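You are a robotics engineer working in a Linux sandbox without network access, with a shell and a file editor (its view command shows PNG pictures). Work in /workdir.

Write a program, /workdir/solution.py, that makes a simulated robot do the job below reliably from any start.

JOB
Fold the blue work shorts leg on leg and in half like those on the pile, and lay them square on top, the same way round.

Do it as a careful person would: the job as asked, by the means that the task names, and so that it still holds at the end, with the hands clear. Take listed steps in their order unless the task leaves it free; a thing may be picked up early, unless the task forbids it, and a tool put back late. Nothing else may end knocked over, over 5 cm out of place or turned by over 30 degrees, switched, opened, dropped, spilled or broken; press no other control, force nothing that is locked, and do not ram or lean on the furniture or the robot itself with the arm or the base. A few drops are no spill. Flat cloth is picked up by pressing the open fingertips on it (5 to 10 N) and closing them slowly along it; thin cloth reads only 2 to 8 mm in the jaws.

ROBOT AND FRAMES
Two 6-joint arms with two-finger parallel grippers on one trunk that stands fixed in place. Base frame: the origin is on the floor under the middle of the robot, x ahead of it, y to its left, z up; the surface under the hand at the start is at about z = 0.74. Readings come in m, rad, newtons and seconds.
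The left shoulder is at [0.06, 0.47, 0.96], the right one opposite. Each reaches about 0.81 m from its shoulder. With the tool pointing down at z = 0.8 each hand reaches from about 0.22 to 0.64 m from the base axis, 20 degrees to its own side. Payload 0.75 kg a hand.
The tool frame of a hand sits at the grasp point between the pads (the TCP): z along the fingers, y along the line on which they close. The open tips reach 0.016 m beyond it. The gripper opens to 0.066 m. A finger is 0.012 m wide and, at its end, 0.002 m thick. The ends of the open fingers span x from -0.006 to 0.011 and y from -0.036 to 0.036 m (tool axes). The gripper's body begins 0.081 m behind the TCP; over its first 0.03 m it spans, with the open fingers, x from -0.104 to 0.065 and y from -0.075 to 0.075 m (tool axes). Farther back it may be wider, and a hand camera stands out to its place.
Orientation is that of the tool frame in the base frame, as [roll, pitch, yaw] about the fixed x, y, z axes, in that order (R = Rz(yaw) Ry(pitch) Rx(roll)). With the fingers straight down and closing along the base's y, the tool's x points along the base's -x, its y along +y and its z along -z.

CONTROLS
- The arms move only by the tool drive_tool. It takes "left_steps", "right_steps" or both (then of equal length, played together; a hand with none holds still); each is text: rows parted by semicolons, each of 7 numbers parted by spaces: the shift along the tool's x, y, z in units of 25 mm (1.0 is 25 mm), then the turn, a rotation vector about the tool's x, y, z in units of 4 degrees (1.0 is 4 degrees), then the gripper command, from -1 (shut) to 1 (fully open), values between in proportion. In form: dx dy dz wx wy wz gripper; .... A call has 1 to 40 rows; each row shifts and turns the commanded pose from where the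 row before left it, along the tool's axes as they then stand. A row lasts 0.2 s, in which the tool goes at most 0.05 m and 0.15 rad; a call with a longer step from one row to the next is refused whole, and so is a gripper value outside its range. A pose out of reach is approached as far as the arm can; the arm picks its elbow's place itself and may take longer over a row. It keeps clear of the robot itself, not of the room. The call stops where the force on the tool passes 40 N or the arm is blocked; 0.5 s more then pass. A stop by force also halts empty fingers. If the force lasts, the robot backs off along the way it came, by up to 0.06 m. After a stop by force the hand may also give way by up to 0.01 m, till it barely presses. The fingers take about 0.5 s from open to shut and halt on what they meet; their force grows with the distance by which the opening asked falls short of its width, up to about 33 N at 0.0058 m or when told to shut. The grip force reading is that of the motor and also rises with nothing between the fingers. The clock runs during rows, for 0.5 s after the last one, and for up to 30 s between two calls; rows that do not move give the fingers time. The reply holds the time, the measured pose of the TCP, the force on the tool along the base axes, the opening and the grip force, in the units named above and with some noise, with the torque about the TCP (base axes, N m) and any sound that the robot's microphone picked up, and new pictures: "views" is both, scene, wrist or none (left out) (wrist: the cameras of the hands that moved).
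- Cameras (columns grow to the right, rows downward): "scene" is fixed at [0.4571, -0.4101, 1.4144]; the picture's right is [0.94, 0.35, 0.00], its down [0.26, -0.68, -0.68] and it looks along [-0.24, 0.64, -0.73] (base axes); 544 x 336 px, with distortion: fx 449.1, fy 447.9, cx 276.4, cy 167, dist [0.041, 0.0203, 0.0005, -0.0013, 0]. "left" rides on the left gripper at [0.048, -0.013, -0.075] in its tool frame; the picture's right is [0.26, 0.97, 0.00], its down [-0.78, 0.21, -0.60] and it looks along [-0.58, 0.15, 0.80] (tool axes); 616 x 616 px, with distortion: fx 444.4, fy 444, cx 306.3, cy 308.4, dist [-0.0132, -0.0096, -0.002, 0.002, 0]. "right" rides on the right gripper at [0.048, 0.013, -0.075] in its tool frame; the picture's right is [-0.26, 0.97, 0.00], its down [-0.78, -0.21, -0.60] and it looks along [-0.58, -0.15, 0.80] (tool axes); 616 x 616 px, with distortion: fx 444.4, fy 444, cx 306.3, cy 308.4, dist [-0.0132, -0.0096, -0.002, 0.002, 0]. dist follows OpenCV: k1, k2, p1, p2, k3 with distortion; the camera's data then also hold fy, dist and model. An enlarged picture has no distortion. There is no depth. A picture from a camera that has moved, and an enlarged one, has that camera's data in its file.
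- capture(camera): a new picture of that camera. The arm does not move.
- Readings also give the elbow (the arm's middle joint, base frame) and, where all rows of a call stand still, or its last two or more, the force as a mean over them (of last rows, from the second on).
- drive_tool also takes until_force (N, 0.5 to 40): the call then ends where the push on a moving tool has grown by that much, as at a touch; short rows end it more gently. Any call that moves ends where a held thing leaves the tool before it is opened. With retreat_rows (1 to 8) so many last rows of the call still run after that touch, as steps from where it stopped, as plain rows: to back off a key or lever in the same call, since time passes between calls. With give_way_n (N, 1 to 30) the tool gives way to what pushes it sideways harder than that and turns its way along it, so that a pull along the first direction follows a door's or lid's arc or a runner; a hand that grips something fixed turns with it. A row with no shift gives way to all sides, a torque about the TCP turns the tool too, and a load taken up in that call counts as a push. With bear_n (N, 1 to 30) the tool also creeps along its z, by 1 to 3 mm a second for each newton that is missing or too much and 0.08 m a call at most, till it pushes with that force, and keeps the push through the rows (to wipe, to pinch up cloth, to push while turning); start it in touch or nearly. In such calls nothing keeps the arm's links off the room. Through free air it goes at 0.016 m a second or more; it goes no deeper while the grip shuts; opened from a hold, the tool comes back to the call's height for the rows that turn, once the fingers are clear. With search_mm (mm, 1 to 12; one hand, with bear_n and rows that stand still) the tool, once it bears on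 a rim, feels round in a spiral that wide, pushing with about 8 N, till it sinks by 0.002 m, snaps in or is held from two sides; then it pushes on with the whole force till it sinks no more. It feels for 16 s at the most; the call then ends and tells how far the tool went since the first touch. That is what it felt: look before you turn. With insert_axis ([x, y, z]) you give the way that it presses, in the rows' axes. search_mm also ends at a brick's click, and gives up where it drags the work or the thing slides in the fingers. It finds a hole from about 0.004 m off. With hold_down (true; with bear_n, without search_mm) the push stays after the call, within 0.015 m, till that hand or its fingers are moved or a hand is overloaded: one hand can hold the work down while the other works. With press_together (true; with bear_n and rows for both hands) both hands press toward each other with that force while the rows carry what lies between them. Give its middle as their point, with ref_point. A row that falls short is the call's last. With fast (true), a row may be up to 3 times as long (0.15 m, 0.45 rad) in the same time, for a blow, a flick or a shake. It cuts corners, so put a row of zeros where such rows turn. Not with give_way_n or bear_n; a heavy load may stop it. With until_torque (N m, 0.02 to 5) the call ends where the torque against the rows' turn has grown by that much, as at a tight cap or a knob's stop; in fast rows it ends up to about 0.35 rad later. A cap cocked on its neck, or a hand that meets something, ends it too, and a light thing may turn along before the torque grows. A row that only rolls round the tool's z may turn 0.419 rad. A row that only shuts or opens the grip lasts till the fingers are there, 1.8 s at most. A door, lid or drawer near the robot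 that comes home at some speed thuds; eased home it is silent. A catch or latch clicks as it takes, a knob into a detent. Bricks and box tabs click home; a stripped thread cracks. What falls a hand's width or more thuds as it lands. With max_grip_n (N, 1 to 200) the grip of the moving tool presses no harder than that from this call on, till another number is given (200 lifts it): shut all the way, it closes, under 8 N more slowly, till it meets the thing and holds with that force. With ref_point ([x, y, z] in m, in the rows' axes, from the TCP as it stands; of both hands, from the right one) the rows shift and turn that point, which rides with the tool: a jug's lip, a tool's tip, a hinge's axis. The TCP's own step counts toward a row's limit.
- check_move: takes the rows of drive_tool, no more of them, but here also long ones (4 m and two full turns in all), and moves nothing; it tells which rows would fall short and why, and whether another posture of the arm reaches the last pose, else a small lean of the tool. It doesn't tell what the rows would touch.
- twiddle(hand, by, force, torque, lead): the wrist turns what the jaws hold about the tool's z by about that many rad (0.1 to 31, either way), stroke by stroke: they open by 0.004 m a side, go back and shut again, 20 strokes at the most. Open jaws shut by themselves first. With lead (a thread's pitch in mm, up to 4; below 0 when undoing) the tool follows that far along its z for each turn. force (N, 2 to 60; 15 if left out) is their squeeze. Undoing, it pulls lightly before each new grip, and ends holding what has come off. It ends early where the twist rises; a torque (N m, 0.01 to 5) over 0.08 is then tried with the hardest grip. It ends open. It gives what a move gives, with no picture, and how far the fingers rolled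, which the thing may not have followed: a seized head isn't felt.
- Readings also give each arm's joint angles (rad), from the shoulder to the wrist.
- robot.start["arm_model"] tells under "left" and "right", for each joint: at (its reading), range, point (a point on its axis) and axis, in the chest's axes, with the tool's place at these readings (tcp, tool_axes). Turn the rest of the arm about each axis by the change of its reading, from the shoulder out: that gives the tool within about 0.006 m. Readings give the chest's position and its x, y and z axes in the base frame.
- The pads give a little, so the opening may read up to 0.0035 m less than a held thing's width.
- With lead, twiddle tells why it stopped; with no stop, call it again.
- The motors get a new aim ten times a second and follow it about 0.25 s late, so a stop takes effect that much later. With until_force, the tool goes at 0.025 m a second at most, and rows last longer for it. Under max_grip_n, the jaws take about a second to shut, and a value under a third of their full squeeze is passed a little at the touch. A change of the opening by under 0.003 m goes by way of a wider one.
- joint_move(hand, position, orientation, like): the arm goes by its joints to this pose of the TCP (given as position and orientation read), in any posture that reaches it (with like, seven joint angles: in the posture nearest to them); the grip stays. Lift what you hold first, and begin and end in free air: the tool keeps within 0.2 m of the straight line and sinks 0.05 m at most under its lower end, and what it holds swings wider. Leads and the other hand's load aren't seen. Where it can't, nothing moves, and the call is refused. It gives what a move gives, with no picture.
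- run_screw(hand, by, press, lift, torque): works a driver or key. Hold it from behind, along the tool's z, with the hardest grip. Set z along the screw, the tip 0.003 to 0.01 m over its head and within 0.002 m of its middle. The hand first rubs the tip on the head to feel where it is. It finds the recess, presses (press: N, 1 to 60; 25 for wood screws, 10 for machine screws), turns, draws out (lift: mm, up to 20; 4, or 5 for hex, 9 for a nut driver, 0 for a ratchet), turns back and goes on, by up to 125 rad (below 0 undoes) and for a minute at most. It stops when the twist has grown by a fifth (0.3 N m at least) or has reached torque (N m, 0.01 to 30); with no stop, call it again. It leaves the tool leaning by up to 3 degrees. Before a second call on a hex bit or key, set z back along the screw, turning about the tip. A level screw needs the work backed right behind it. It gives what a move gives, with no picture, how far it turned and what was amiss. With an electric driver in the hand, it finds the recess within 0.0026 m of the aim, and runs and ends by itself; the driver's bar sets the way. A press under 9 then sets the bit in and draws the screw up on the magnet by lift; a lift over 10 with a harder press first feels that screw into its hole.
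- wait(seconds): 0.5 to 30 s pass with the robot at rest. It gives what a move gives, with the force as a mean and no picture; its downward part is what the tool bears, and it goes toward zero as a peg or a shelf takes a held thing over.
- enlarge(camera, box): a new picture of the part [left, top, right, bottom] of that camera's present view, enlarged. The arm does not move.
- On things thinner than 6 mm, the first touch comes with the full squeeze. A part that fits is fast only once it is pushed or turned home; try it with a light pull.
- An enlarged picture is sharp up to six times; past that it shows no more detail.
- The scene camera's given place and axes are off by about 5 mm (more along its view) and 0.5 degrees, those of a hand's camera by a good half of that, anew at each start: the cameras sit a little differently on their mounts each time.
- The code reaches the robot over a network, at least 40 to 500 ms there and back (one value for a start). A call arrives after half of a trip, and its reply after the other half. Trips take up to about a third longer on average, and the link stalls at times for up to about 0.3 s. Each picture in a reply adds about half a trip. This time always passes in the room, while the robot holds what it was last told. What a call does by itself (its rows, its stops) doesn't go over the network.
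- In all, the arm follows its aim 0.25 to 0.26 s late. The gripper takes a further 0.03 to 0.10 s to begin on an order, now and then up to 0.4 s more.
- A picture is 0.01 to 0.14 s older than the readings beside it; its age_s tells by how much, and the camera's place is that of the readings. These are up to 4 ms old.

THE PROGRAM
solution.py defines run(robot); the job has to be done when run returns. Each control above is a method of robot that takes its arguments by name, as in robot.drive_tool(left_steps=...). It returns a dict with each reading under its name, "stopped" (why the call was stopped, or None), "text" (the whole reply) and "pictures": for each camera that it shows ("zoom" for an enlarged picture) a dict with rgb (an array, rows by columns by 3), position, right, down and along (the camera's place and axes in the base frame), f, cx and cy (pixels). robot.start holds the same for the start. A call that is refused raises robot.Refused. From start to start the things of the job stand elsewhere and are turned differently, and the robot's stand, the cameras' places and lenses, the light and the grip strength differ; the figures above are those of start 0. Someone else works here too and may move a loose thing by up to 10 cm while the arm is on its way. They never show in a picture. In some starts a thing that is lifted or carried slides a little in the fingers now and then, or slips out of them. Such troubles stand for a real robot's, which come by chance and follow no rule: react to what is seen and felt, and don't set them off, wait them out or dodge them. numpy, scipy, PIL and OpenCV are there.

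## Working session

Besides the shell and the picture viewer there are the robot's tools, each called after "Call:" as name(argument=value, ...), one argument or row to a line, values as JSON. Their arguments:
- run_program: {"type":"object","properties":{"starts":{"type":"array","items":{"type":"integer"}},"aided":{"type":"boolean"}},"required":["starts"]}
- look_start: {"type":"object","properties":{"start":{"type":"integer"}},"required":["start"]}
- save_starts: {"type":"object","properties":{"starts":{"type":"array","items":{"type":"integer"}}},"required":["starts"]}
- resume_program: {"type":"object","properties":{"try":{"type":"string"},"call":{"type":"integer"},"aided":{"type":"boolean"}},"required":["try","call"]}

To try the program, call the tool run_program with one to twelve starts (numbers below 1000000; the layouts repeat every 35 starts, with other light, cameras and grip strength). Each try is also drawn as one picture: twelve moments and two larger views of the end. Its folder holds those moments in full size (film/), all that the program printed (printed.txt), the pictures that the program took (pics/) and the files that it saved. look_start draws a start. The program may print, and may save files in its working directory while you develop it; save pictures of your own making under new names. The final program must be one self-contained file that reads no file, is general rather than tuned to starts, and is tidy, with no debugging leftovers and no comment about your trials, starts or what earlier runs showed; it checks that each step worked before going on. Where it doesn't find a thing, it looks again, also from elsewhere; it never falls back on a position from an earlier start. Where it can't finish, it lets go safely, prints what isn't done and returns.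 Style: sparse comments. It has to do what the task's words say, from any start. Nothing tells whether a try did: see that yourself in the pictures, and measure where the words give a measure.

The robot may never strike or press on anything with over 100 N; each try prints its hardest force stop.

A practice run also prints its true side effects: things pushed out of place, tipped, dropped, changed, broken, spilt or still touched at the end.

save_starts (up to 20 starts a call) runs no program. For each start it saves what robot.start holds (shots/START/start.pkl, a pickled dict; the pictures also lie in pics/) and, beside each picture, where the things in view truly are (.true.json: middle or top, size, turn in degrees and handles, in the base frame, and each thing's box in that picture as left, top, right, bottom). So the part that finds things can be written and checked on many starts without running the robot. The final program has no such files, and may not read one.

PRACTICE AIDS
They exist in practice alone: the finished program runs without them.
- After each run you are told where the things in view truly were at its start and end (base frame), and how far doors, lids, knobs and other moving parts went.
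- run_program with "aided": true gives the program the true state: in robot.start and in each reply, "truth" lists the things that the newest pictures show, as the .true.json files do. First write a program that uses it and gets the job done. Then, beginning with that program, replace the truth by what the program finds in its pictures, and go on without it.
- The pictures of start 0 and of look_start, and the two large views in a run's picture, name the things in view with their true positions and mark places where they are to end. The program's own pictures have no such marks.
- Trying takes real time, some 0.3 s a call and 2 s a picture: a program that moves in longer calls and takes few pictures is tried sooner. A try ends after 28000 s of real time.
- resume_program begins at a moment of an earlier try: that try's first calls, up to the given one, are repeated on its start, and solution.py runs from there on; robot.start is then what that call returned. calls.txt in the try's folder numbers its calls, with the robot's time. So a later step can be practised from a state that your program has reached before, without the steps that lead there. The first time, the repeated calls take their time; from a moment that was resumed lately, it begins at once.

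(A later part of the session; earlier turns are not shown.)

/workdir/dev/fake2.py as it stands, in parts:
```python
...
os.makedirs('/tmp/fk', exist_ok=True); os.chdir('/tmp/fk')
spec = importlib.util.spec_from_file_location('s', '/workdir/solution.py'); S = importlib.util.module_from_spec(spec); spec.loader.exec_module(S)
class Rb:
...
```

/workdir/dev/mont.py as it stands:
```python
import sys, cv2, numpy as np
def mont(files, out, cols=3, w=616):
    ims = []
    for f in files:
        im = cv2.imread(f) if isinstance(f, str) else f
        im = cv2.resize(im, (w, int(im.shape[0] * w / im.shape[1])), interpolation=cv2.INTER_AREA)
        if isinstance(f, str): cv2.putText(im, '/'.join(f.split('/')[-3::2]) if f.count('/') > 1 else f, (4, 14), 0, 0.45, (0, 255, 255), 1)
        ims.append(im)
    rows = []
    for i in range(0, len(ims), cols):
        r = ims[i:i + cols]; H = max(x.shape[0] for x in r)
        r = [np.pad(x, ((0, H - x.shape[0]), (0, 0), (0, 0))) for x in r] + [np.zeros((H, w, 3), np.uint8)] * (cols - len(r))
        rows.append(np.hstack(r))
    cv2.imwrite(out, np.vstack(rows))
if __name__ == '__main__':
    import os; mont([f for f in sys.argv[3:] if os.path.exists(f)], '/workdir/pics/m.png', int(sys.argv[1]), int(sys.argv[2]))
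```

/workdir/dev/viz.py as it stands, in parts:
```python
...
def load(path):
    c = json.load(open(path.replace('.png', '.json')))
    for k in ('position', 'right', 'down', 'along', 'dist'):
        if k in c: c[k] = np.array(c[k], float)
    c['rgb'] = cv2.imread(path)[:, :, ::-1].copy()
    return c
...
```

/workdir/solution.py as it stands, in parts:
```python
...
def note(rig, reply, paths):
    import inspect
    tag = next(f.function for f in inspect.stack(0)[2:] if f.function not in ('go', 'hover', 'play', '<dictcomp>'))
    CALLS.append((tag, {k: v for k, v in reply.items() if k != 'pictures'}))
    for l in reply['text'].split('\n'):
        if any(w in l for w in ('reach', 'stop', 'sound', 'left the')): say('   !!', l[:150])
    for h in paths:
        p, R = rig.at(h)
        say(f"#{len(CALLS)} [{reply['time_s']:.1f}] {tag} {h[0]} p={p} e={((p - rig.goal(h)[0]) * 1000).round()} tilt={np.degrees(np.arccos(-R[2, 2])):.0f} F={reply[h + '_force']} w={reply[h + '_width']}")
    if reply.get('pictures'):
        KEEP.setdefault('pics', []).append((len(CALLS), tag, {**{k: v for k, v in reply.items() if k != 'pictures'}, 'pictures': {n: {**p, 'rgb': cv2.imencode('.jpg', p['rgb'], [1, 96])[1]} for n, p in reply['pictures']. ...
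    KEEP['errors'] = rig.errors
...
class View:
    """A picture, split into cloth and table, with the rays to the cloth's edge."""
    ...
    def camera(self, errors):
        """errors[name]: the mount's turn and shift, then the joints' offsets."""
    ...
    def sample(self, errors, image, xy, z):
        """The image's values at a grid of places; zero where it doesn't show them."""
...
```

Call:
run_program(
  starts=[31,20,11,26,24,12,21,17,7,28,10,3],
  aided=true,
)

```text
start 31: the program ran to its end; ended at 60 s after 29 calls; force stops 0; side effects: none; picture: runs/012_start31/film.png
truly, at the start (base frame, m): blue work shorts middle [0.468, 0.04, 0.743]; folded work shorts middle [0.493, -0.474, 0.764], turned -95.0 degrees; folded work shorts middle [0.473, -0.468, 0.748], turned -97.0 degrees
truly, at the end (base frame, m): blue work shorts middle [0.498, 0.003, 0.749]; folded work shorts middle [0.493, -0.474, 0.764], turned -95.0 degrees; folded work shorts middle [0.473, -0.468, 0.748], turned -97.0 degrees
real 596 sim 59.8

start 20: the program ran to its end; ended at 78 s after 29 calls; force stops 0; side effects: none; picture: runs/012_start20/film.png
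truly, at the start (base frame, m): blue work shorts middle [0.418, 0.09, 0.743]; folded work shorts middle [0.353, -0.455, 0.764], turned -92.0 degrees; folded work shorts middle [0.333, -0.454, 0.748], turned -95.0 degrees
truly, at the end (base frame, m): blue work shorts middle [0.505, -0.004, 0.75]; folded work shorts middle [0.353, -0.455, 0.764], turned -92.0 degrees; folded work shorts middle [0.333, -0.454, 0.748], turned -95.0 degrees
real 649 sim 77.0

start 11: the program ran to its end; ended at 67 s after 27 calls; force stops 0; side effects: none; picture: runs/012_start11/film.png
truly, at the start (base frame, m): blue work shorts middle [0.418, -0.06, 0.743]; folded work shorts middle [0.35, -0.556, 0.764], turned -87.0 degrees; folded work shorts middle [0.33, -0.558, 0.748], turned -90.0 degrees
truly, at the end (base frame, m): blue work shorts middle [0.459, -0.033, 0.747]
real 618 sim 66.9

start 26: the program ran to its end; ended at 64 s after 30 calls; force stops 0; side effects: none; picture: runs/012_start26/film.png
truly, at the start (base frame, m): blue work shorts middle [0.418, -0.11, 0.743]
truly, at the end (base frame, m): blue work shorts middle [0.507, -0.185, 0.744]
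real 367 sim 63.9

start 24: the program ran to its end; ended at 70 s after 29 calls; force stops 0; side effects: none; picture: runs/012_start24/film.png
truly, at the start (base frame, m): blue work shorts middle [0.418, 0.09, 0.743]; folded work shorts middle [0.441, -0.443, 0.764], turned -107.0 degrees; folded work shorts middle [0.432, -0.428, 0.748], turned -110.0 degrees
truly, at the end (base frame, m): blue work shorts middle [0.512, -0.003, 0.752]; folded work shorts middle [0.441, -0.443, 0.764], turned -107.0 degrees; folded work shorts middle [0.432, -0.428, 0.748], turned -110.0 degrees
real 638 sim 69.5

start 12: the program ran to its end; ended at 64 s after 29 calls; force stops 0; side effects: none; picture: runs/012_start12/film.png
truly, at the start (base frame, m): blue work shorts middle [0.468, 0.04, 0.743]
truly, at the end (base frame, m): blue work shorts middle [0.512, 0.004, 0.749]
real 583 sim 63.9

start 21: the program ran to its end; ended at 73 s after 27 calls; force stops 1, the hardest at 40 N; side effects: none; picture: runs/012_start21/film.png
truly, at the start (base frame, m): blue work shorts middle [0.418, -0.01, 0.743]
truly, at the end (base frame, m): blue work shorts middle [0.46, -0.019, 0.746]
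real 612 sim 72.9

start 17: the program ran to its end; ended at 61 s after 28 calls; force stops 1, the hardest at 40 N; side effects: none; picture: runs/012_start17/film.png
truly, at the start (base frame, m): blue work shorts middle [0.418, -0.01, 0.743]; folded work shorts middle [0.427, -0.542, 0.764], turned -97.0 degrees; folded work shorts middle [0.41, -0.533, 0.748], turned -100.0 degrees
truly, at the end (base frame, m): blue work shorts middle [0.458, -0.027, 0.748]
real 584 sim 60.7

start 7: the program ran to its end; ended at 61 s after 29 calls; force stops 0; side effects: none; picture: runs/012_start7/film.png
truly, at the start (base frame, m): blue work shorts middle [0.468, 0.04, 0.743]; folded work shorts middle [0.431, -0.457, 0.764], turned -88.0 degrees; folded work shorts middle [0.411, -0.459, 0.748], turned -91.0 degrees
truly, at the end (base frame, m): blue work shorts middle [0.485, -0.117, 0.749]; folded work shorts middle [0.431, -0.457, 0.764], turned -88.0 degrees
real 390 sim 61.3

start 28: the program ran to its end; ended at 74 s after 28 calls; force stops 1, the hardest at 40 N; side effects: none; picture: runs/012_start28/film.png
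truly, at the start (base frame, m): blue work shorts middle [0.418, -0.01, 0.743]
truly, at the end (base frame, m): blue work shorts middle [0.464, -0.029, 0.747]
real 650 sim 73.2

start 10: the program ran to its end; ended at 70 s after 27 calls; force stops 0; side effects: none; picture: runs/012_start10/film.png
truly, at the start (base frame, m): blue work shorts middle [0.418, -0.01, 0.743]
truly, at the end (base frame, m): blue work shorts middle [0.466, -0.032, 0.746]
real 613 sim 69.2

start 3: the program ran to its end; ended at 61 s after 27 calls; force stops 0; side effects: none; picture: runs/012_start3/film.png
truly, at the start (base frame, m): blue work shorts middle [0.418, -0.01, 0.743]
truly, at the end (base frame, m): blue work shorts middle [0.504, 0.005, 0.75]
real 553 sim 61.1
```

```bash
cd /workdir; cat > dev/mos.py <<'E'
"""python3 dev/mos.py RUN [last N picture calls] [starts...]: calibrated top-down mosaics -> pics/m.png"""
import sys, glob, pickle, importlib.util, numpy as np, cv2, os
sys.path.insert(0, '/workdir/dev')
from mont import mont
def module(d):
    cwd = os.getcwd(); os.makedirs('/tmp/fk', exist_ok=True); os.chdir('/tmp/fk')
    spec = importlib.util.spec_from_file_location('s', d); S = importlib.util.module_from_spec(spec); spec.loader.exec_module(S); os.chdir(cwd); return S
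def pics(d):
    CALLS, KEEP = pickle.load(open(d + '/log.pkl', 'rb'))
    for n, tag, r in KEEP['pics']:
        for p in r['pictures'].values(): p['rgb'] = cv2.imdecode(p['rgb'], 1)
    return CALLS, KEEP
def mosaic(S, replies, errors, box=(0.12, 0.8, -0.3, 0.4), res=0.0015, z=0.746, names=('left', 'right'), grid=True):
    xs = np.arange(box[1], box[0], -res); ys = np.arange(box[3], box[2], -res); G = np.stack(np.meshgrid(xs, ys, indexing='ij'), -1)
    best = np.full(G.shape[:2], -9.0); out = np.zeros(G.shape[:2] + (3,), 'u1')
    for r in replies:
        for n in r['pictures']:
            if n not in names: continue
            v = S.View(n, r); rgb = r['pictures'][n]['rgb']; im = v.sample(errors, rgb, G, z); o, _ = v.camera(errors)
            score = -np.linalg.norm(G - o[:2], axis=-1) / (o[2] - z) - 5 * (cv2.dilate((im.max(-1) < 60).astype('u1'), np.ones((9, 9), 'u1')))
            score[im.max(-1) == 0] = -9
            m = score > best; out[m] = im[m][:, ::-1]; best[m] = score[m]
    if grid:
        for x in np.arange(np.ceil(box[0] * 10) / 10, box[1], 0.1):
            r = int(round((box[1] - x) / res)); out[r:r + 1, ::6] = (0, 255, 0); cv2.putText(out, f'{x:.1f}', (0, r), 0, 0.4, (0, 255, 0))
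        for y in np.arange(np.ceil(box[2] * 10) / 10, box[3], 0.1):
            r = int(round((box[3] - y) / res)); out[::6, r:r + 1] = (0, 255, 0); cv2.putText(out, f'{y:.1f}', (r, out.shape[0] - 3), 0, 0.4, (0, 255, 0))
    return out
if __name__ == '__main__':
    run, sel = sys.argv[1], sys.argv[2]; ims = []
    ds = [f'/workdir/runs/{run}_start{s}' for s in sys.argv[3:]] or sorted(glob.glob(f'/workdir/runs/{run}_start*'))
    S = module('/workdir/solution.py')
    box = eval(os.environ.get('BOX', '(0.12, 0.8, -0.3, 0.4)'))
    for d in ds:
        if not os.path.exists(d + '/log.pkl'): continue
        C, K = pics(d); rs = [r for _, _, r in eval("K['pics']" + sel)]
        im = mosaic(S, rs, K['errors'], box, z=float(os.environ.get('Z', 0.746)), res=float(os.environ.get('RES', 0.0015))); cv2.putText(im, d.split('start')[-1], (30, 20), 0, 0.7, (0, 255, 255), 2); ims.append(im)
    mont(ims, '/workdir/pics/m.png', int(os.environ.get('COLS', 4)), ims[0].shape[1])
E
python3 dev/mos.py 012 '[-2:]'; for s in 31 20 11 26 24 12 21 17 7 28 10 3; do echo == $s; grep -E 'SURVEY|SHIFT|HOVER|GRIPS|!!|landed' runs/012_start$s/log.txt | cut -c1-220; done
```

```text
== 31
SURVEY [0.471 0.044 0.001] 0.25025000000000003 0.0 0.0 [-1.   0.3 -0.2  4.2  0.8  1. ] [ 0.1  0.2 -0.1  0.2 -0.  -0.7]
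SHIFT [ 0.024 -0.149] [ 0.025 -0.275]
   landed {'right': [-0.0, 2.0, 1.0]}
AFTER SHIFT [ 0.482 -0.125  0.011] 1.36
AT HOVER [ 4.784 -1.337  2.451] 0.96
   !! right hand out of reach, approached as far as the arm can: row 2 (row 2: the arm would meet the robot's body; short by 0.013 m and 0.0 rad)
   !! right hand out of reach, approached as far as the arm can: row 1 (row 1: the arm would meet the robot's body; short by 0.012 m and 0.0 rad)
   !! right hand out of reach, approached as far as the arm can: row 1 (row 1: the arm would meet the robot's body; short by 0.013 m and 0.0 rad)
   landed {'right': [3.0, 0.0, 18.0], 'left': [0.0, -3.0, 0.0]}
   !! left hand out of reach, approached as far as the arm can: row 6 (row 6: joint 2 at its end (1 is at the shoulder); short by 0.001 m and 0.0 rad)
GRIPS {'left': array([0.119, 0.215]), 'right': array([-0.21 ,  0.303])} {'left': array([0.142, 0.219]), 'right': array([-0.221,  0.324])} [0.003, 0.0001]
   !! left hand out of reach, approached as far as the arm can: row 6 (row 6: joint 2 at its end (1 is at the shoulder); short by 0.011 m and 0.0 rad)
== 20
SURVEY [0.423 0.094 0.003] 0.25105 0.0 0.0 [-0.2  0.4  0.1  2.1 -0.7 -0.4] [-0.6  0.3 -0.2  2.1 -1.   2.2]
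SHIFT [ 0.072 -0.199] [ 0.075 -0.261]
   landed {'right': [-0.0, 0.0, 1.0]}
AFTER SHIFT [ 0.486 -0.144  0.036] 1.3
AT HOVER [ 7.102 -0.963 14.12 ] 0.76
   !! right hand out of reach, approached as far as the arm can: row 2 (row 2: the arm would meet the robot's body; short by 0.012 m and 0.0 rad)
   !! right hand out of reach, approached as far as the arm can: row 1 (row 1: the arm would meet the robot's body; short by 0.017 m and 0.0 rad)
   !! right hand out of reach, approached as far as the arm can: row 1 (row 1: the arm would meet the robot's body; short by 0.017 m and 0.0 rad)
   landed {'right': [3.0, 2.0, 26.0], 'left': [0.0, -0.0, -2.0]}
   !! left hand out of reach, approached as far as the arm can: row 7 (row 7: joint 2 at its end (1 is at the shoulder); short by 0.002 m and 0.0 rad)
GRIPS {'left': array([0.119, 0.215]), 'right': array([-0.21 ,  0.303])} {'left': array([0.142, 0.217]), 'right': array([-0.218,  0.322])} [0.0018, 0.0]
   !! left hand out of reach, approached as far as the arm can: row 7 (row 7: joint 2 at its end (1 is at the shoulder); short by 0.011 m and 0.0 rad)
== 11
SURVEY [ 0.424 -0.056 -0.003] 0.25235 0.0 0.0 [-1.9  0.4 -0.2  5.8 -1.2 -0.8] [-0.6  0.1  0.1  2.2 -1.  -2. ]
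SHIFT [ 0.071 -0.06 ] [ 0.165 -0.218]
   landed {'right': [0.0, 1.0, 2.0]}
AFTER SHIFT [ 0.493 -0.148  0.034] 1.36
AT HOVER [ 5.346 -0.861 22.725] 0.44
   landed {'right': [3.0, -0.0, 10.0], 'left': [-0.0, -3.0, 2.0]}
   !! left hand out of reach, approached as far as the arm can: row 5 (row 5: joint 2 at its end (1 is at the shoulder); short by 0.0 m and 0.0 rad)
GRIPS {'left': array([0.112, 0.201]), 'right': array([-0.195,  0.303])} {'left': array([0.14, 0.21]), 'right': array([-0.216,  0.323])} [0.0032, 0.0016]
   !! left hand out of reach, approached as far as the arm can: row 8 (row 8: joint 2 at its end (1 is at the shoulder); short by 0.007 m and 0.0 rad)
== 26
SURVEY [ 0.424 -0.109 -0.006] 0.247375 0.0 0.0 [ 0.2  0.3 -0.5 -0.6 -0.9 -1.4] [-1.4 -0.3  0.3  3.6 -0.8  1.9]
SHIFT [ 0.071 -0.06 ] [ 0.165 -0.218]
   landed {'right': [1.0, 1.0, 2.0]}
   !! right hand out of reach, approached as far as the arm can: row 2 (row 2: joint 2 at its end (1 is at the shoulder); short by 0.018 m and 0.0 rad)
AFTER SHIFT [ 0.495 -0.201  0.042] 1.42
AT HOVER [ 3.178 -1.275  7.578] 0.64
   !! right hand out of reach, approached as far as the arm can: row 1 (row 1: the arm would meet the robot's body; short by 0.014 m and 0.0 rad)
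   !! right hand out of reach, approached as far as the arm can: row 1 (row 1: the arm would meet the robot's body; short by 0.014 m and 0.017 rad)
   !! right hand out of reach, approached as far as the arm can: row 1 (row 1: the arm would meet the robot's body; short by 0.014 m and 0.017 rad)
   landed {'right': [10.0, -1.0, 32.0], 'left': [-2.0, -2.0, 2.0]}
   !! left hand out of reach, approached as far as the arm can: row 5 (row 5: joint 2 at its end (1 is at the shoulder); short by 0.0 m and 0.0 rad)
GRIPS {'left': array([0.122, 0.221]), 'right': array([-0.22 ,  0.303])} {'left': array([0.145, 0.219]), 'right': array([-0.221,  0.318])} [0.0001, 0.0]
   !! left hand out of reach, approached as far as the arm can: row 8 (row 8: joint 2 at its end (1 is at the shoulder); short by 0.008 m and 0.0 rad)
== 24
SURVEY [0.426 0.092 0.004] 0.24625000000000002 0.0 0.0 [ 0.1  0.   0.1  0.8 -1.1  2.5] [ 0.4  0.4 -0.3 -1.3 -0.9  5.2]
SHIFT [ 0.069 -0.197] [ 0.07  -0.262]
   landed {'right': [-0.0, 0.0, 2.0]}
AFTER SHIFT [ 0.481 -0.141  0.037] 1.28
AT HOVER [1.515 0.67  7.554] 0.9
   !! right hand out of reach, approached as far as the arm can: row 2 (row 2: the arm would meet the robot's body; short by 0.014 m and 0.0 rad)
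   !! right hand out of reach, approached as far as the arm can: row 1 (row 1: the arm would meet the robot's body; short by 0.013 m and 0.0 rad)
   !! right hand out of reach, approached as far as the arm can: row 1 (row 1: the arm would meet the robot's body; short by 0.015 m and 0.0 rad)
   landed {'right': [4.0, 1.0, 22.0], 'left': [2.0, -0.0, 1.0]}
GRIPS {'left': array([0.072, 0.235]), 'right': array([-0.21 ,  0.303])} {'left': array([0.088, 0.236]), 'right': array([-0.209,  0.323])} [0.0019, 0.0003]
   !! left hand out of reach, approached as far as the arm can: row 6 (row 6: the arm is stretched; short by 0.009 m and 0.017 rad)
== 12
SURVEY [ 0.47   0.044 -0.006] 0.251475 0.0 0.0 [ 0.5 -0.3  0.4 -0.6 -1.1  0.2] [-1.2  0.2 -0.4  3.   2.2 -1.4]
SHIFT [ 0.025 -0.149] [ 0.025 -0.275]
   landed {'right': [1.0, 0.0, 1.0]}
AFTER SHIFT [ 0.486 -0.129  0.016] 1.42
AT HOVER [ 0.43  -0.312  3.121] 1.22
   !! right hand out of reach, approached as far as the arm can: row 2 (row 2: the arm would meet the robot's body; short by 0.018 m and 0.0 rad)
   !! right hand out of reach, approached as far as the arm can: row 1 (row 1: the arm would meet the robot's body; short by 0.013 m and 0.0 rad)
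   !! right hand out of reach, approached as far as the arm can: row 1 (row 1: the arm would meet the robot's body; short by 0.015 m and 0.0 rad)
   landed {'right': [5.0, 3.0, 22.0], 'left': [1.0, -2.0, 1.0]}
   !! left hand out of reach, approached as far as the arm can: row 9 (row 9: joint 2 at its end (1 is at the shoulder); short by 0.003 m and 0.0 rad)
GRIPS {'left': array([0.128, 0.21 ]), 'right': array([-0.21 ,  0.295])} {'left': array([0.153, 0.208]), 'right': array([-0.207,  0.316])} [0.0021, 0.0002]
   !! left hand out of reach, approached as far as the arm can: row 7 (row 7: joint 2 at its end (1 is at the shoulder); short by 0.008 m and 0.0 rad)
== 21
SURVEY [ 0.423 -0.016 -0.002] 0.24857500000000002 0.0 0.0 [ 0.6  0.2 -0.3 -2.8 -0.2  0.2] [ 0.5  0.4 -0.1 -2.9 -0.4 -1.1]
SHIFT [ 0.072 -0.089] [ 0.16  -0.221]
   landed {'right': [0.0, 1.0, 2.0]}
AFTER SHIFT [ 0.496 -0.134  0.007] 1.24
AT HOVER [0.107 1.215 0.474] 1.16
   landed {'right': [3.0, -0.0, 13.0], 'left': [-0.0, 0.0, 2.0]}
   !! left hand out of reach, approached as far as the arm can: row 6 (row 6: joint 2 at its end (1 is at the shoulder); short by 0.002 m and 0.0 rad)
GRIPS {'left': array([0.119, 0.215]), 'right': array([-0.21 ,  0.303])} {'left': array([0.145, 0.217]), 'right': array([-0.221,  0.324])} [0.0023, 0.002]
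   !! left hand out of reach, approached as far as the arm can: row 8 (row 8: the arm is stretched; short by 0.008 m and 0.0 rad)
   !! stops so far: 1, the hardest at 40 N
   !! stopped in row 4 (right hand): the force on the tool passed its limit at 40 N (the readings are from after the stop); the commanded pose is now the me
   !! stops so far: 1, the hardest at 40 N
   !! stops so far: 1, the hardest at 40 N
   !! stops so far: 1, the hardest at 40 N
   !! stops so far: 1, the hardest at 40 N
   !! stops so far: 1, the hardest at 40 N
   !! stops so far: 1, the hardest at 40 N
== 17
SURVEY [ 0.419 -0.01  -0.006] 0.2505 0.0 0.0 [ 1.1  0.2 -0.4 -3.4  0.5  0.6] [-1.6 -0.   0.1  3.7  1.2 -2.2]
SHIFT [ 0.076 -0.095] [ 0.16  -0.221]
   landed {'right': [2.0, 0.0, 4.0]}
   !! right hand out of reach, approached as far as the arm can: row 2 (row 2: joint 2 at its end (1 is at the shoulder); short by 0.02 m and 0.0 rad)
AFTER SHIFT [ 0.499 -0.143  0.01 ] 1.24
AT HOVER [ 2.386 -0.752  1.756] 1.2
   landed {'right': [5.0, -1.0, -1.0], 'left': [-1.0, -1.0, -1.0]}
   !! left hand out of reach, approached as far as the arm can: row 8 (row 8: joint 2 at its end (1 is at the shoulder); short by 0.0 m and 0.0 rad)
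GRIPS {'left': array([0.072, 0.235]), 'right': array([-0.195,  0.303])} {'left': array([0.096, 0.234]), 'right': array([-0.202,  0.326])} [0.0023, 0.0022]
   !! left hand out of reach, approached as far as the arm can: row 7 (row 7: joint 2 at its end (1 is at the shoulder); short by 0.016 m and 0.017 rad)
   !! stops so far: 1, the hardest at 40 N
   !! stopped in row 5 (right hand): the force on the tool passed its limit at 40 N (the readings are from after the stop); the commanded pose is now the me
   !! stops so far: 1, the hardest at 40 N
   !! stops so far: 1, the hardest at 40 N
   !! stops so far: 1, the hardest at 40 N
   !! stops so far: 1, the hardest at 40 N
   !! stops so far: 1, the hardest at 40 N
   !! stops so far: 1, the hardest at 40 N
== 7
SURVEY [0.476 0.041 0.002] 0.2521 0.0 0.0 [-0.7  0.5 -0.4  2.5 -0.6  0.9] [ 0.4  0.5 -0.2 -1.4 -1.2  0.2]
SHIFT [ 0.019 -0.146] [ 0.015 -0.277]
   landed {'right': [1.0, 2.0, 4.0]}
AFTER SHIFT [ 0.478 -0.129  0.007] 1.3800000000000001
AT HOVER [ 5.327 -2.43  -1.069] 1.04
   !! right hand out of reach, approached as far as the arm can: row 2 (row 2: the arm would meet the robot's body; short by 0.009 m and 0.0 rad)
   !! right hand out of reach, approached as far as the arm can: row 1 (row 1: the arm would meet the robot's body; short by 0.014 m and 0.0 rad)
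   !! right hand out of reach, approached as far as the arm can: row 1 (row 1: the arm would meet the robot's body; short by 0.013 m and 0.0 rad)
   landed {'right': [4.0, 3.0, 21.0], 'left': [3.0, -2.0, 0.0]}
GRIPS {'left': array([0.074, 0.242]), 'right': array([-0.22 ,  0.303])} {'left': array([0.087, 0.243]), 'right': array([-0.227,  0.322])} [0.0, 0.0]
   !! left hand out of reach, approached as far as the arm can: row 6 (row 6: the arm is stretched; short by 0.017 m and 0.035 rad)
== 28
SURVEY [ 0.421 -0.007  0.007] 0.252975 0.0 0.0 [ 1.1  0.2 -0.  -1.1  1.5  1.3] [-0.   0.2 -0.4  1.2 -0.5 -0.4]
SHIFT [ 0.074 -0.098] [ 0.15  -0.227]
   landed {'right': [1.0, 2.0, 2.0]}
   !! right hand out of reach, approached as far as the arm can: row 1 (row 1: joint 2 at its end (1 is at the shoulder); short by 0.017 m and 0.017 rad)
AFTER SHIFT [ 0.496 -0.133  0.012] 1.24
AT HOVER [ 2.055  0.877 17.045] 0.64
   landed {'right': [2.0, -4.0, -4.0], 'left': [-1.0, -2.0, -0.0]}
   !! left hand out of reach, approached as far as the arm can: row 5 (row 5: joint 2 at its end (1 is at the shoulder); short by 0.001 m and 0.0 rad)
GRIPS {'left': array([0.132, 0.216]), 'right': array([-0.21 ,  0.307])} {'left': array([0.157, 0.215]), 'right': array([-0.221,  0.326])} [0.0024, 0.0024]
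   !! left hand out of reach, approached as far as the arm can: row 9 (row 9: joint 2 at its end (1 is at the shoulder); short by 0.006 m and 0.0 rad)
   !! stops so far: 1, the hardest at 40 N
   !! stopped in row 4 (right hand): the force on the tool passed its limit at 40 N (the readings are from after the stop); the commanded pose is now the me
   !! stops so far: 1, the hardest at 40 N
   !! stops so far: 1, the hardest at 40 N
   !! stops so far: 1, the hardest at 40 N
   !! stops so far: 1, the hardest at 40 N
   !! stops so far: 1, the hardest at 40 N
   !! stops so far: 1, the hardest at 40 N
== 10
SURVEY [ 0.423 -0.007  0.005] 0.2526 0.0 0.0 [ 0.3  0.3  0.1  0.  -0.7 -4.2] [ 0.   0.5 -0.2  0.8 -1.5  0.5]
SHIFT [ 0.072 -0.098] [ 0.145 -0.23 ]
   landed {'right': [1.0, 1.0, 0.0]}
AFTER SHIFT [ 0.496 -0.14   0.029] 1.22
AT HOVER [ 2.286 -1.122 18.443] 0.76
   landed {'right': [2.0, 0.0, 12.0], 'left': [2.0, -3.0, -2.0]}
   !! left hand out of reach, approached as far as the arm can: row 5 (row 5: joint 2 at its end (1 is at the shoulder); short by 0.001 m and 0.0 rad)
GRIPS {'left': array([0.085, 0.215]), 'right': array([-0.195,  0.295])} {'left': array([0.113, 0.225]), 'right': array([-0.219,  0.315])} [0.0024, 0.0025]
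   !! left hand out of reach, approached as far as the arm can: row 8 (row 8: the arm is stretched; short by 0.014 m and 0.017 rad)
== 3
SURVEY [ 0.429 -0.011  0.004] 0.25267500000000004 0.0 0.0 [ 0.   0.4 -0.5 -0.1 -1.6 -4.4] [ 0.1  0.5 -0.4 -0.4 -2.1 -0.8]
SHIFT [ 0.066 -0.094] [ 0.14  -0.232]
   landed {'right': [-0.0, 2.0, 2.0]}
AFTER SHIFT [ 0.498 -0.133  0.017] 1.16
AT HOVER [ 4.72  -0.837 13.038] 0.7000000000000001
   landed {'right': [2.0, 1.0, 13.0], 'left': [1.0, -2.0, -1.0]}
   !! left hand out of reach, approached as far as the arm can: row 10 (row 10: joint 2 at its end (1 is at the shoulder); short by 0.0 m and 0.0 rad)
   !! stopped in row 2 (right hand): the held thing left the tool; the commanded pose is now the measured one
GRIPS {'left': array([0.088, 0.224]), 'right': array([-0.21 ,  0.303])} {'left': array([0.111, 0.223]), 'right': array([-0.214,  0.331])} [0.0022, 0.0]
```

View /workdir/pics/m.png

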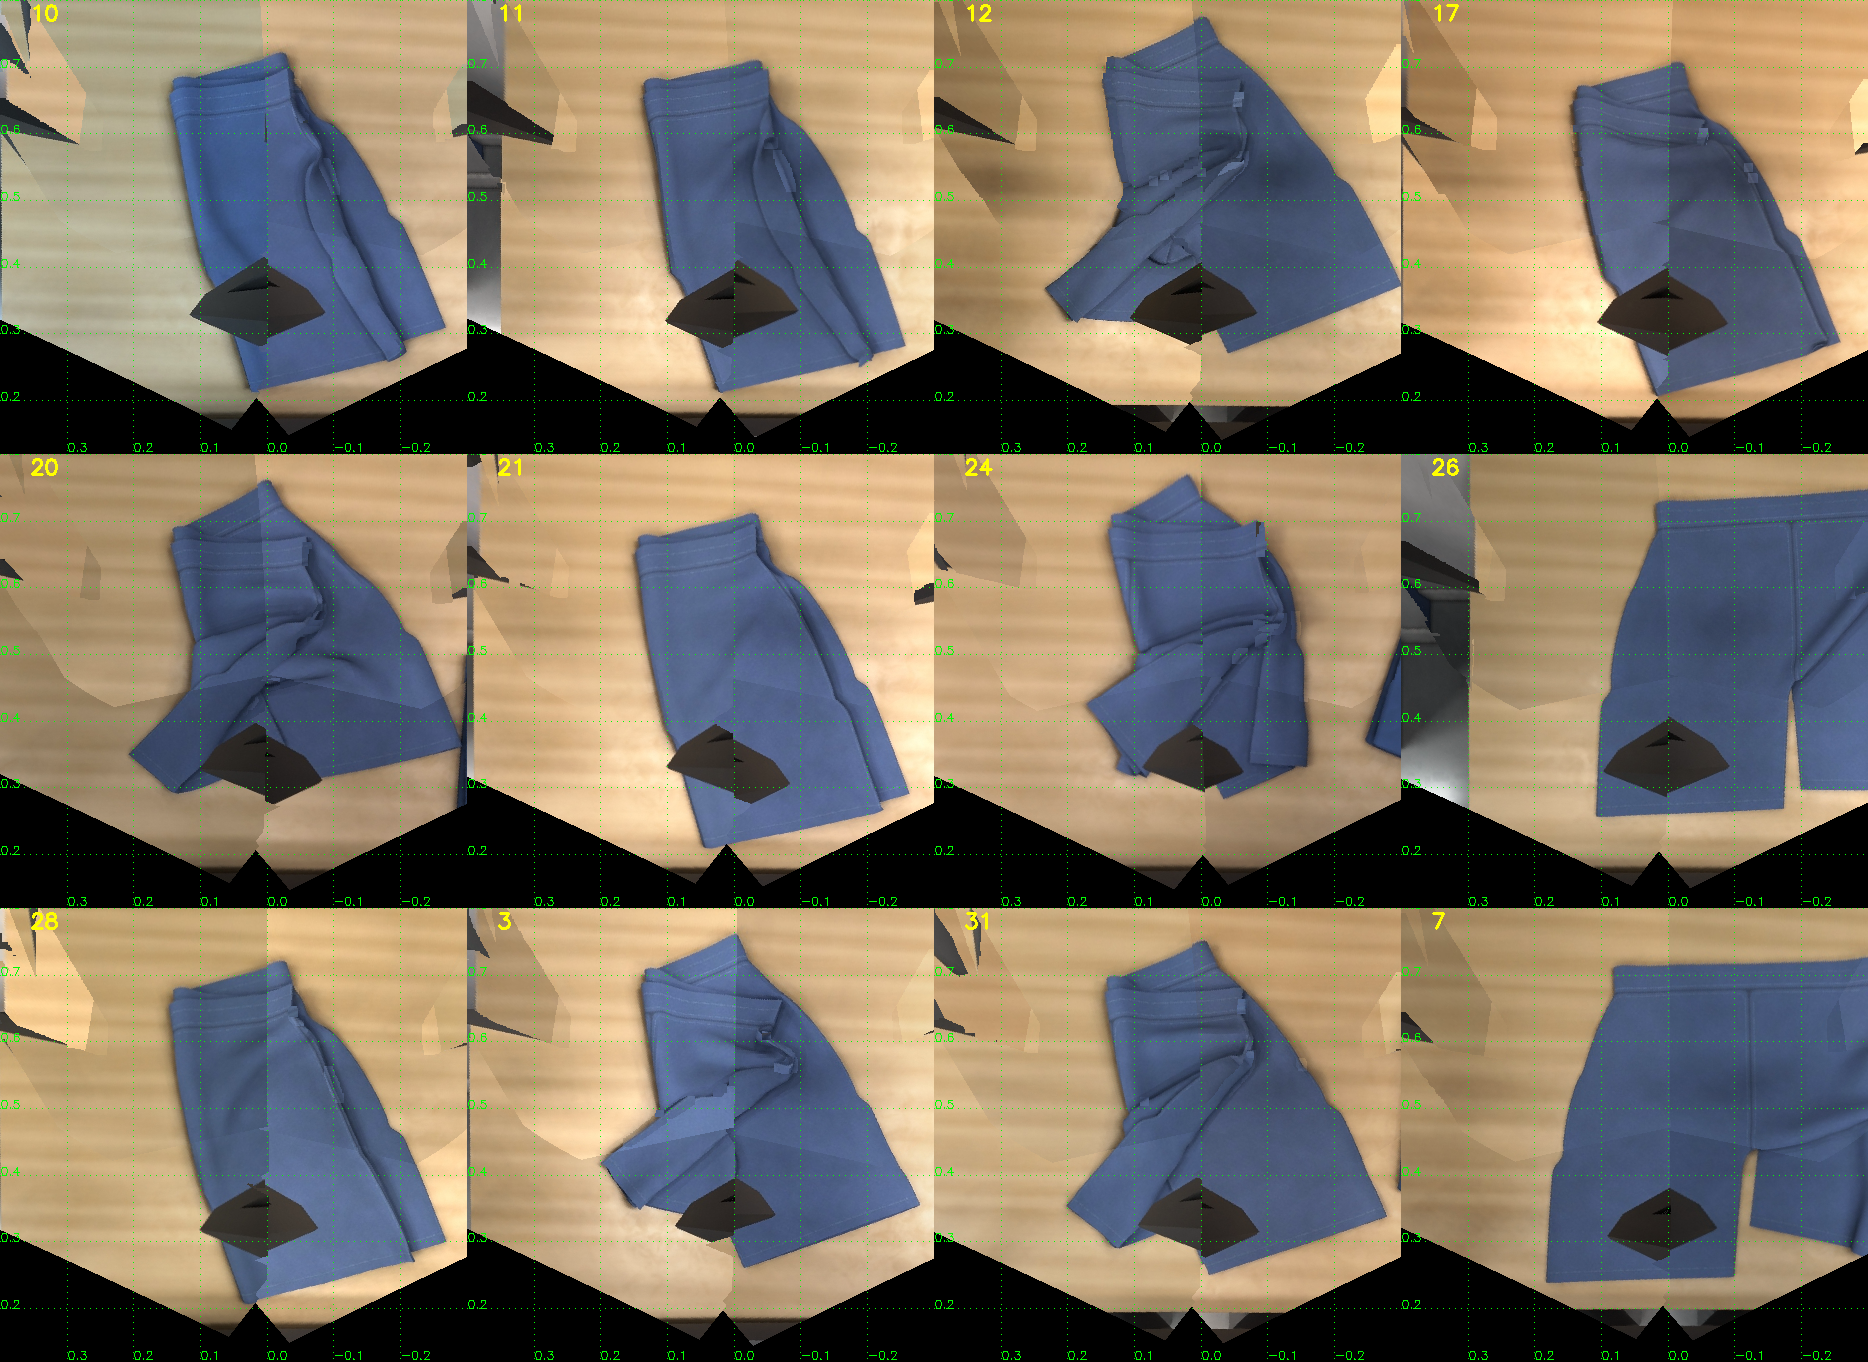

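```bash
cd /workdir; sed -n 9,60p runs/012_start10/log.txt | cut -c1-200; sed -n 22,60p runs/012_start28/log.txt | cut -c1-170 | grep -v 'so far'
```

```text
SURVEY [ 0.423 -0.007  0.005] 0.2526 0.0 0.0 [ 0.3  0.3  0.1  0.  -0.7 -4.2] [ 0.   0.5 -0.2  0.8 -1.5  0.5]
SHIFT [ 0.072 -0.098] [ 0.145 -0.23 ]
#5 [16.5] shift r p=[ 0.56  -0.219  0.861] e=[-5.  3.  1.] tilt=1 F=[-8.5, -5.1, 0.1] w=0.0542
#6 [17.9] shift r p=[ 0.565 -0.22   0.773] e=[-0.  3.  8.] tilt=1 F=[0.7, 0.8, 1.5] w=0.0542
#7 [19.1] pinch r p=[ 0.566 -0.222  0.74 ] e=[1. 1. 6.] tilt=1 F=[0.5, 0.7, 3.2] w=0.0542
   landed {'right': [1.0, 1.0, 0.0]}
#8 [22.8] pinch r p=[ 0.563 -0.203  0.738] e=[11. -4.  3.] tilt=2 F=[-7.2, -5.9, 14.2] w=0.0031
#9 [24.0] pinch r p=[ 0.548 -0.205  0.759] e=[ -4.  -6. -36.] tilt=1 F=[7.8, 4.5, -3.3] w=0.0029
#10 [26.6] shift r p=[ 0.65  -0.308  0.806] e=[ 4.  8. 16.] tilt=4 F=[1.2, 1.9, 1.6] w=0.0029
#11 [28.3] release r p=[ 0.649 -0.31   0.802] e=[ 4.  6. 12.] tilt=3 F=[-12.7, -2.7, 0.6] w=0.0297
#12 [29.8] release r p=[ 0.646 -0.311  0.844] e=[  0.   5. -16.] tilt=3 F=[3.0, 1.3, -3.4] w=0.0297
#13 [32.7] outlook l p=[0.38  0.17  1.062] e=[ 0. -0.  2.] tilt=14 F=[-7.9, 6.7, -5.6] w=0.066
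#13 [32.7] outlook r p=[ 0.387 -0.21   1.062] e=[7. 0. 2.] tilt=16 F=[0.5, 0.4, -2.1] w=0.0658
AFTER SHIFT [ 0.496 -0.14   0.029] 1.22
#14 [36.3] fold r p=[0.267 0.155 0.918] e=[ 4. -3. 12.] tilt=34 F=[-3.8, -9.8, -0.3] w=0.0589
#14 [36.3] fold l p=[0.592 0.097 0.906] e=[-2. -2.  3.] tilt=19 F=[3.7, -1.3, 2.1] w=0.0541
#15 [38.0] fold r p=[0.268 0.159 0.789] e=[ 5.  2. 18.] tilt=35 F=[0.3, 0.8, 2.6] w=0.0589
#15 [38.0] fold l p=[0.592 0.099 0.774] e=[-1.  0.  6.] tilt=15 F=[-6.1, 4.3, 2.2] w=0.0541
AT HOVER [ 2.286 -1.122 18.443] 0.76
#16 [39.9] pinch r p=[0.265 0.158 0.758] e=[ 2.  0. 18.] tilt=35 F=[0.4, 1.8, 2.6] w=0.0589
#16 [39.9] pinch l p=[0.596 0.096 0.741] e=[ 2. -3.  4.] tilt=17 F=[7.2, -4.3, 7.5] w=0.0541
   landed {'right': [2.0, 0.0, 12.0], 'left': [2.0, -3.0, -2.0]}
   !! left hand out of reach, approached as far as the arm can: row 5 (row 5: joint 2 at its end (1 is at the shoulder); short by 0.001 m and 0.0 rad)
#17 [41.7] pinch r p=[0.267 0.169 0.741] e=[-25.  10.   0.] tilt=35 F=[-2.9, -8.4, 4.7] w=0.0441
#17 [41.7] pinch l p=[0.602 0.088 0.741] e=[18. 14.  3.] tilt=19 F=[2.9, -1.8, 12.9] w=0.04
#18 [43.5] pinch r p=[0.265 0.146 0.769] e=[ -3.  -6. -27.] tilt=33 F=[4.2, 8.4, -3.7] w=0.0025
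#18 [43.5] pinch l p=[0.585 0.096 0.76 ] e=[ -8.   4. -39.] tilt=15 F=[9.8, -7.8, -3.5] w=0.0024
GRIPS {'left': array([0.085, 0.215]), 'right': array([-0.195,  0.295])} {'left': array([0.113, 0.225]), 'right': array([-0.219,  0.315])} [0.0024, 0.0025]
   !! left hand out of reach, approached as far as the arm can: row 8 (row 8: the arm is stretched; short by 0.014 m and 0.017 rad)
#19 [46.6] fold l p=[0.579 0.046 0.852] e=[  76. -259.  -13.] tilt=20 F=[-6.0, 3.7, 0.4] w=0.0024
#19 [46.6] fold r p=[0.296 0.088 0.91 ] e=[  75. -224.  -23.] tilt=33 F=[4.2, 8.1, -1.6] w=0.0025
#20 [50.6] fold l p=[0.503 0.303 0.853] e=[ -1.  -3. -12.] tilt=18 F=[7.7, -3.1, -2.8] w=0.0026
#20 [50.6] fold r p=[0.227 0.309 0.953] e=[ 6. -4. 20.] tilt=74 F=[-3.6, -8.0, 2.6] w=0.0025
#21 [53.9] fold l p=[0.522 0.133 0.958] e=[-2.  0.  2.] tilt=19 F=[-8.4, 6.8, -3.8] w=0.0026
#21 [53.9] fold r p=[0.25  0.098 1.032] e=[ 3. -2. -0.] tilt=35 F=[4.3, 9.4, 0.4] w=0.0025
#22 [56.8] fold l p=[0.537 0.007 0.859] e=[-2.  2.  0.] tilt=23 F=[-9.5, 10.1, -0.6] w=0.0026
#22 [56.8] fold r p=[ 0.269 -0.076  0.904] e=[1. 0. 6.] tilt=35 F=[3.6, 5.5, -1.5] w=0.0025
#23 [60.1] fold l p=[ 0.553 -0.074  0.787] e=[4. 0. 6.] tilt=45 F=[0.5, 2.0, 2.5] w=0.0026
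#23 [60.1] fold r p=[ 0.286 -0.179  0.805] e=[ 5.  5. 17.] tilt=36 F=[-0.1, 0.9, 2.0] w=0.0025
#24 [62.0] release l p=[ 0.552 -0.074  0.785] e=[ 3. -0.  4.] tilt=46 F=[-0.6, 0.3, 1.7] w=0.0297
#24 [62.0] release r p=[ 0.285 -0.18   0.805] e=[ 5.  5. 16.] tilt=36 F=[0.4, 0.4, 1.5] w=0.0305
#25 [63.4] release l p=[ 0.547 -0.069  0.819] e=[ -1.   5. -32.] tilt=43 F=[-1.2, 1.6, -2.9] w=0.0297
#25 [63.4] release r p=[ 0.279 -0.187  0.861] e=[-1. -3.  2.] tilt=35 F=[-0.7, 0.3, -4.8] w=0.0305
#26 [66.5] outlook l p=[0.361 0.198 1.066] e=[  1.  -2. -14.] tilt=16 F=[-0.3, 1.1, -4.4] w=0.0657
#26 [66.5] outlook r p=[ 0.359 -0.207  1.093] e=[-1. -7. 13.] tilt=12 F=[-5.6, -5.5, -5.4] w=0.0662
#27 [69.2] outlook l p=[0.497 0.151 1.023] e=[-3.  1.  3.] tilt=12 F=[-10.6, 5.6, -4.1] w=0.0657
#27 [69.2] outlook r p=[ 0.499 -0.157  1.037] e=[-1. -7. 17.] tilt=14 F=[-10.1, -6.0, -4.3] w=0.0662
#14 [34.5] outlook l p=[0.377 0.17  1.062] e=[-3. -0.  2.] tilt=14 F=[-7.7, 7.4, -5.1] w=0.0662
#14 [34.5] outlook r p=[ 0.382 -0.212  1.049] e=[  2.  -2. -11.] tilt=15 F=[1.4, 0.6, -3.4] w=0.0658
AFTER SHIFT [ 0.496 -0.133  0.012] 1.24
#15 [38.5] fold r p=[0.264 0.173 0.906] e=[ 3. -7. -0.] tilt=33 F=[-3.4, -9.9, -0.3] w=0.0441
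#15 [38.5] fold l p=[0.636 0.092 0.908] e=[-5. -3.  2.] tilt=30 F=[-11.7, 7.3, -1.7] w=0.0319
#16 [40.2] fold r p=[0.265 0.177 0.778] e=[ 5. -3.  6.] tilt=34 F=[0.4, 0.3, 3.0] w=0.0441
#16 [40.2] fold l p=[0.64  0.09  0.778] e=[-0. -4.  8.] tilt=31 F=[2.1, -0.7, 2.7] w=0.0319
AT HOVER [ 2.055  0.877 17.045] 0.64
#17 [42.1] pinch r p=[0.263 0.176 0.742] e=[ 2. -4.  2.] tilt=34 F=[-2.6, -7.6, 4.1] w=0.0441
#17 [42.1] pinch l p=[0.64  0.093 0.745] e=[-1. -2.  6.] tilt=31 F=[-1.0, 1.3, 3.3] w=0.0321
   landed {'right': [2.0, -4.0, -4.0], 'left': [-1.0, -2.0, -0.0]}
   !! left hand out of reach, approached as far as the arm can: row 5 (row 5: joint 2 at its end (1 is at the shoulder); short by 0.001 m and 0.0 rad)
#18 [44.1] pinch r p=[0.271 0.19  0.742] e=[-11.  10.   1.] tilt=35 F=[-3.5, -11.0, 7.9] w=0.0297
#18 [44.1] pinch l p=[0.65  0.084 0.745] e=[16.  4.  4.] tilt=32 F=[-12.2, 8.6, 10.7] w=0.0213
#19 [45.4] pinch r p=[0.265 0.165 0.755] e=[ -5.  -8. -42.] tilt=32 F=[4.0, 11.2, -4.5] w=0.0024
#19 [45.4] pinch l p=[0.629 0.095 0.756] e=[ -7.   4. -43.] tilt=29 F=[10.5, -7.7, -3.8] w=0.0024
GRIPS {'left': array([0.132, 0.216]), 'right': array([-0.21 ,  0.307])} {'left': array([0.157, 0.215]), 'right': array([-0.221,  0.326])} [0.0024, 0.0024]
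   !! left hand out of reach, approached as far as the arm can: row 9 (row 9: joint 2 at its end (1 is at the shoulder); short by 0.006 m and 0.0 rad)
#20 [49.1] fold l p=[0.621 0.044 0.867] e=[  81. -266.    2.] tilt=30 F=[0.2, 0.6, 0.8] w=0.0024
#20 [49.1] fold r p=[0.298 0.093 0.941] e=[  83. -225.   -3.] tilt=32 F=[4.3, 9.9, -1.7] w=0.0024
#21 [53.2] fold l p=[0.538 0.306 0.854] e=[ -2.  -5. -11.] tilt=32 F=[7.3, -2.8, -2.6] w=0.0026
#21 [53.2] fold r p=[0.216 0.316 0.97 ] e=[ 1. -2. 26.] tilt=75 F=[-3.4, -8.0, 2.2] w=0.002
   !! stopped in row 4 (right hand): the force on the tool passed its limit at 40 N (the readings are from after the stop); the commanded pose is now the me
#22 [55.4] fold l p=[0.541 0.277 0.872] e=[-19. 139. -85.] tilt=33 F=[2.3, -1.6, -0.2] w=0.0026
#22 [55.4] fold r p=[0.216 0.272 0.865] e=[ -25.  173. -179.] tilt=54 F=[0.1, -2.1, 0.4] w=0.002
#23 [59.9] fold l p=[0.579 0.013 0.859] e=[ 2.  4. -0.] tilt=32 F=[-9.9, 9.6, -0.5] w=0.0026
#23 [59.9] fold r p=[ 0.261 -0.081  0.898] e=[-2.  2. -5.] tilt=35 F=[5.3, 4.7, -2.2] w=0.002
LOW ROOM left [ 0.586 -0.07   0.781] 0.02
LOW ROOM left [ 0.586 -0.07   0.781] 0.02
#24 [63.4] fold l p=[ 0.592 -0.066  0.786] e=[6. 4. 5.] tilt=59 F=[0.5, -1.8, 1.8] w=0.0026
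#24 [63.4] fold r p=[ 0.279 -0.188  0.796] e=[2. 8. 7.] tilt=35 F=[1.3, 0.1, 2.9] w=0.002
#25 [65.4] release l p=[ 0.591 -0.067  0.784] e=[5. 4. 3.] tilt=59 F=[-1.9, 4.7, 3.8] w=0.0306
#25 [65.4] release r p=[ 0.279 -0.189  0.796] e=[2. 7. 6.] tilt=35 F=[1.2, 1.6, 2.1] w=0.03
#26 [66.9] release l p=[ 0.587 -0.063  0.822] e=[  1.   7. -29.] tilt=57 F=[6.8, -7.8, -4.7] w=0.0306
```

```bash
cd /workdir; cat > dev/raw.py <<'E'
"""python3 dev/raw.py RUN START SEL names cols width"""
import sys; sys.path.insert(0, '/workdir/dev')
from mos import *
run, starts, sel, names = sys.argv[1:5]; ims = []
for s in starts.split(','):
    C, K = pics(f'/workdir/runs/{run}_start{s}'); print(s, [(i, n, t) for i, (n, t, _) in enumerate(K['pics'])])
    for n, tag, r in eval("K['pics']" + sel):
        for nm in names.split(','):
            if nm in r['pictures']:
                im = r['pictures'][nm]['rgb'][:, :, ::-1].copy(); cv2.putText(im, f'{s} #{n} {tag} {nm}', (5, 20), 0, 0.7, (0, 255, 255), 2); ims.append(im)
mont(ims, '/workdir/pics/m.png', int(sys.argv[5]), int(sys.argv[6]))
E
python3 dev/raw.py 012 11 '[6:12]' left,right,scene 6 320
```

```text
11 [(0, 1, 'outlook'), (1, 2, 'outlook'), (2, 3, 'outlook'), (3, 4, 'outlook'), (4, 10, 'shift'), (5, 13, 'outlook'), (6, 15, 'fold'), (7, 18, 'pinch'), (8, 19, 'fold'), (9, 20, 'fold'), (10, 21, 'fold'), (11, 22, 'fold'), (12, 23, 'fold'), (13, 26, 'outlook'), (14, 27, 'outlook')]
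```

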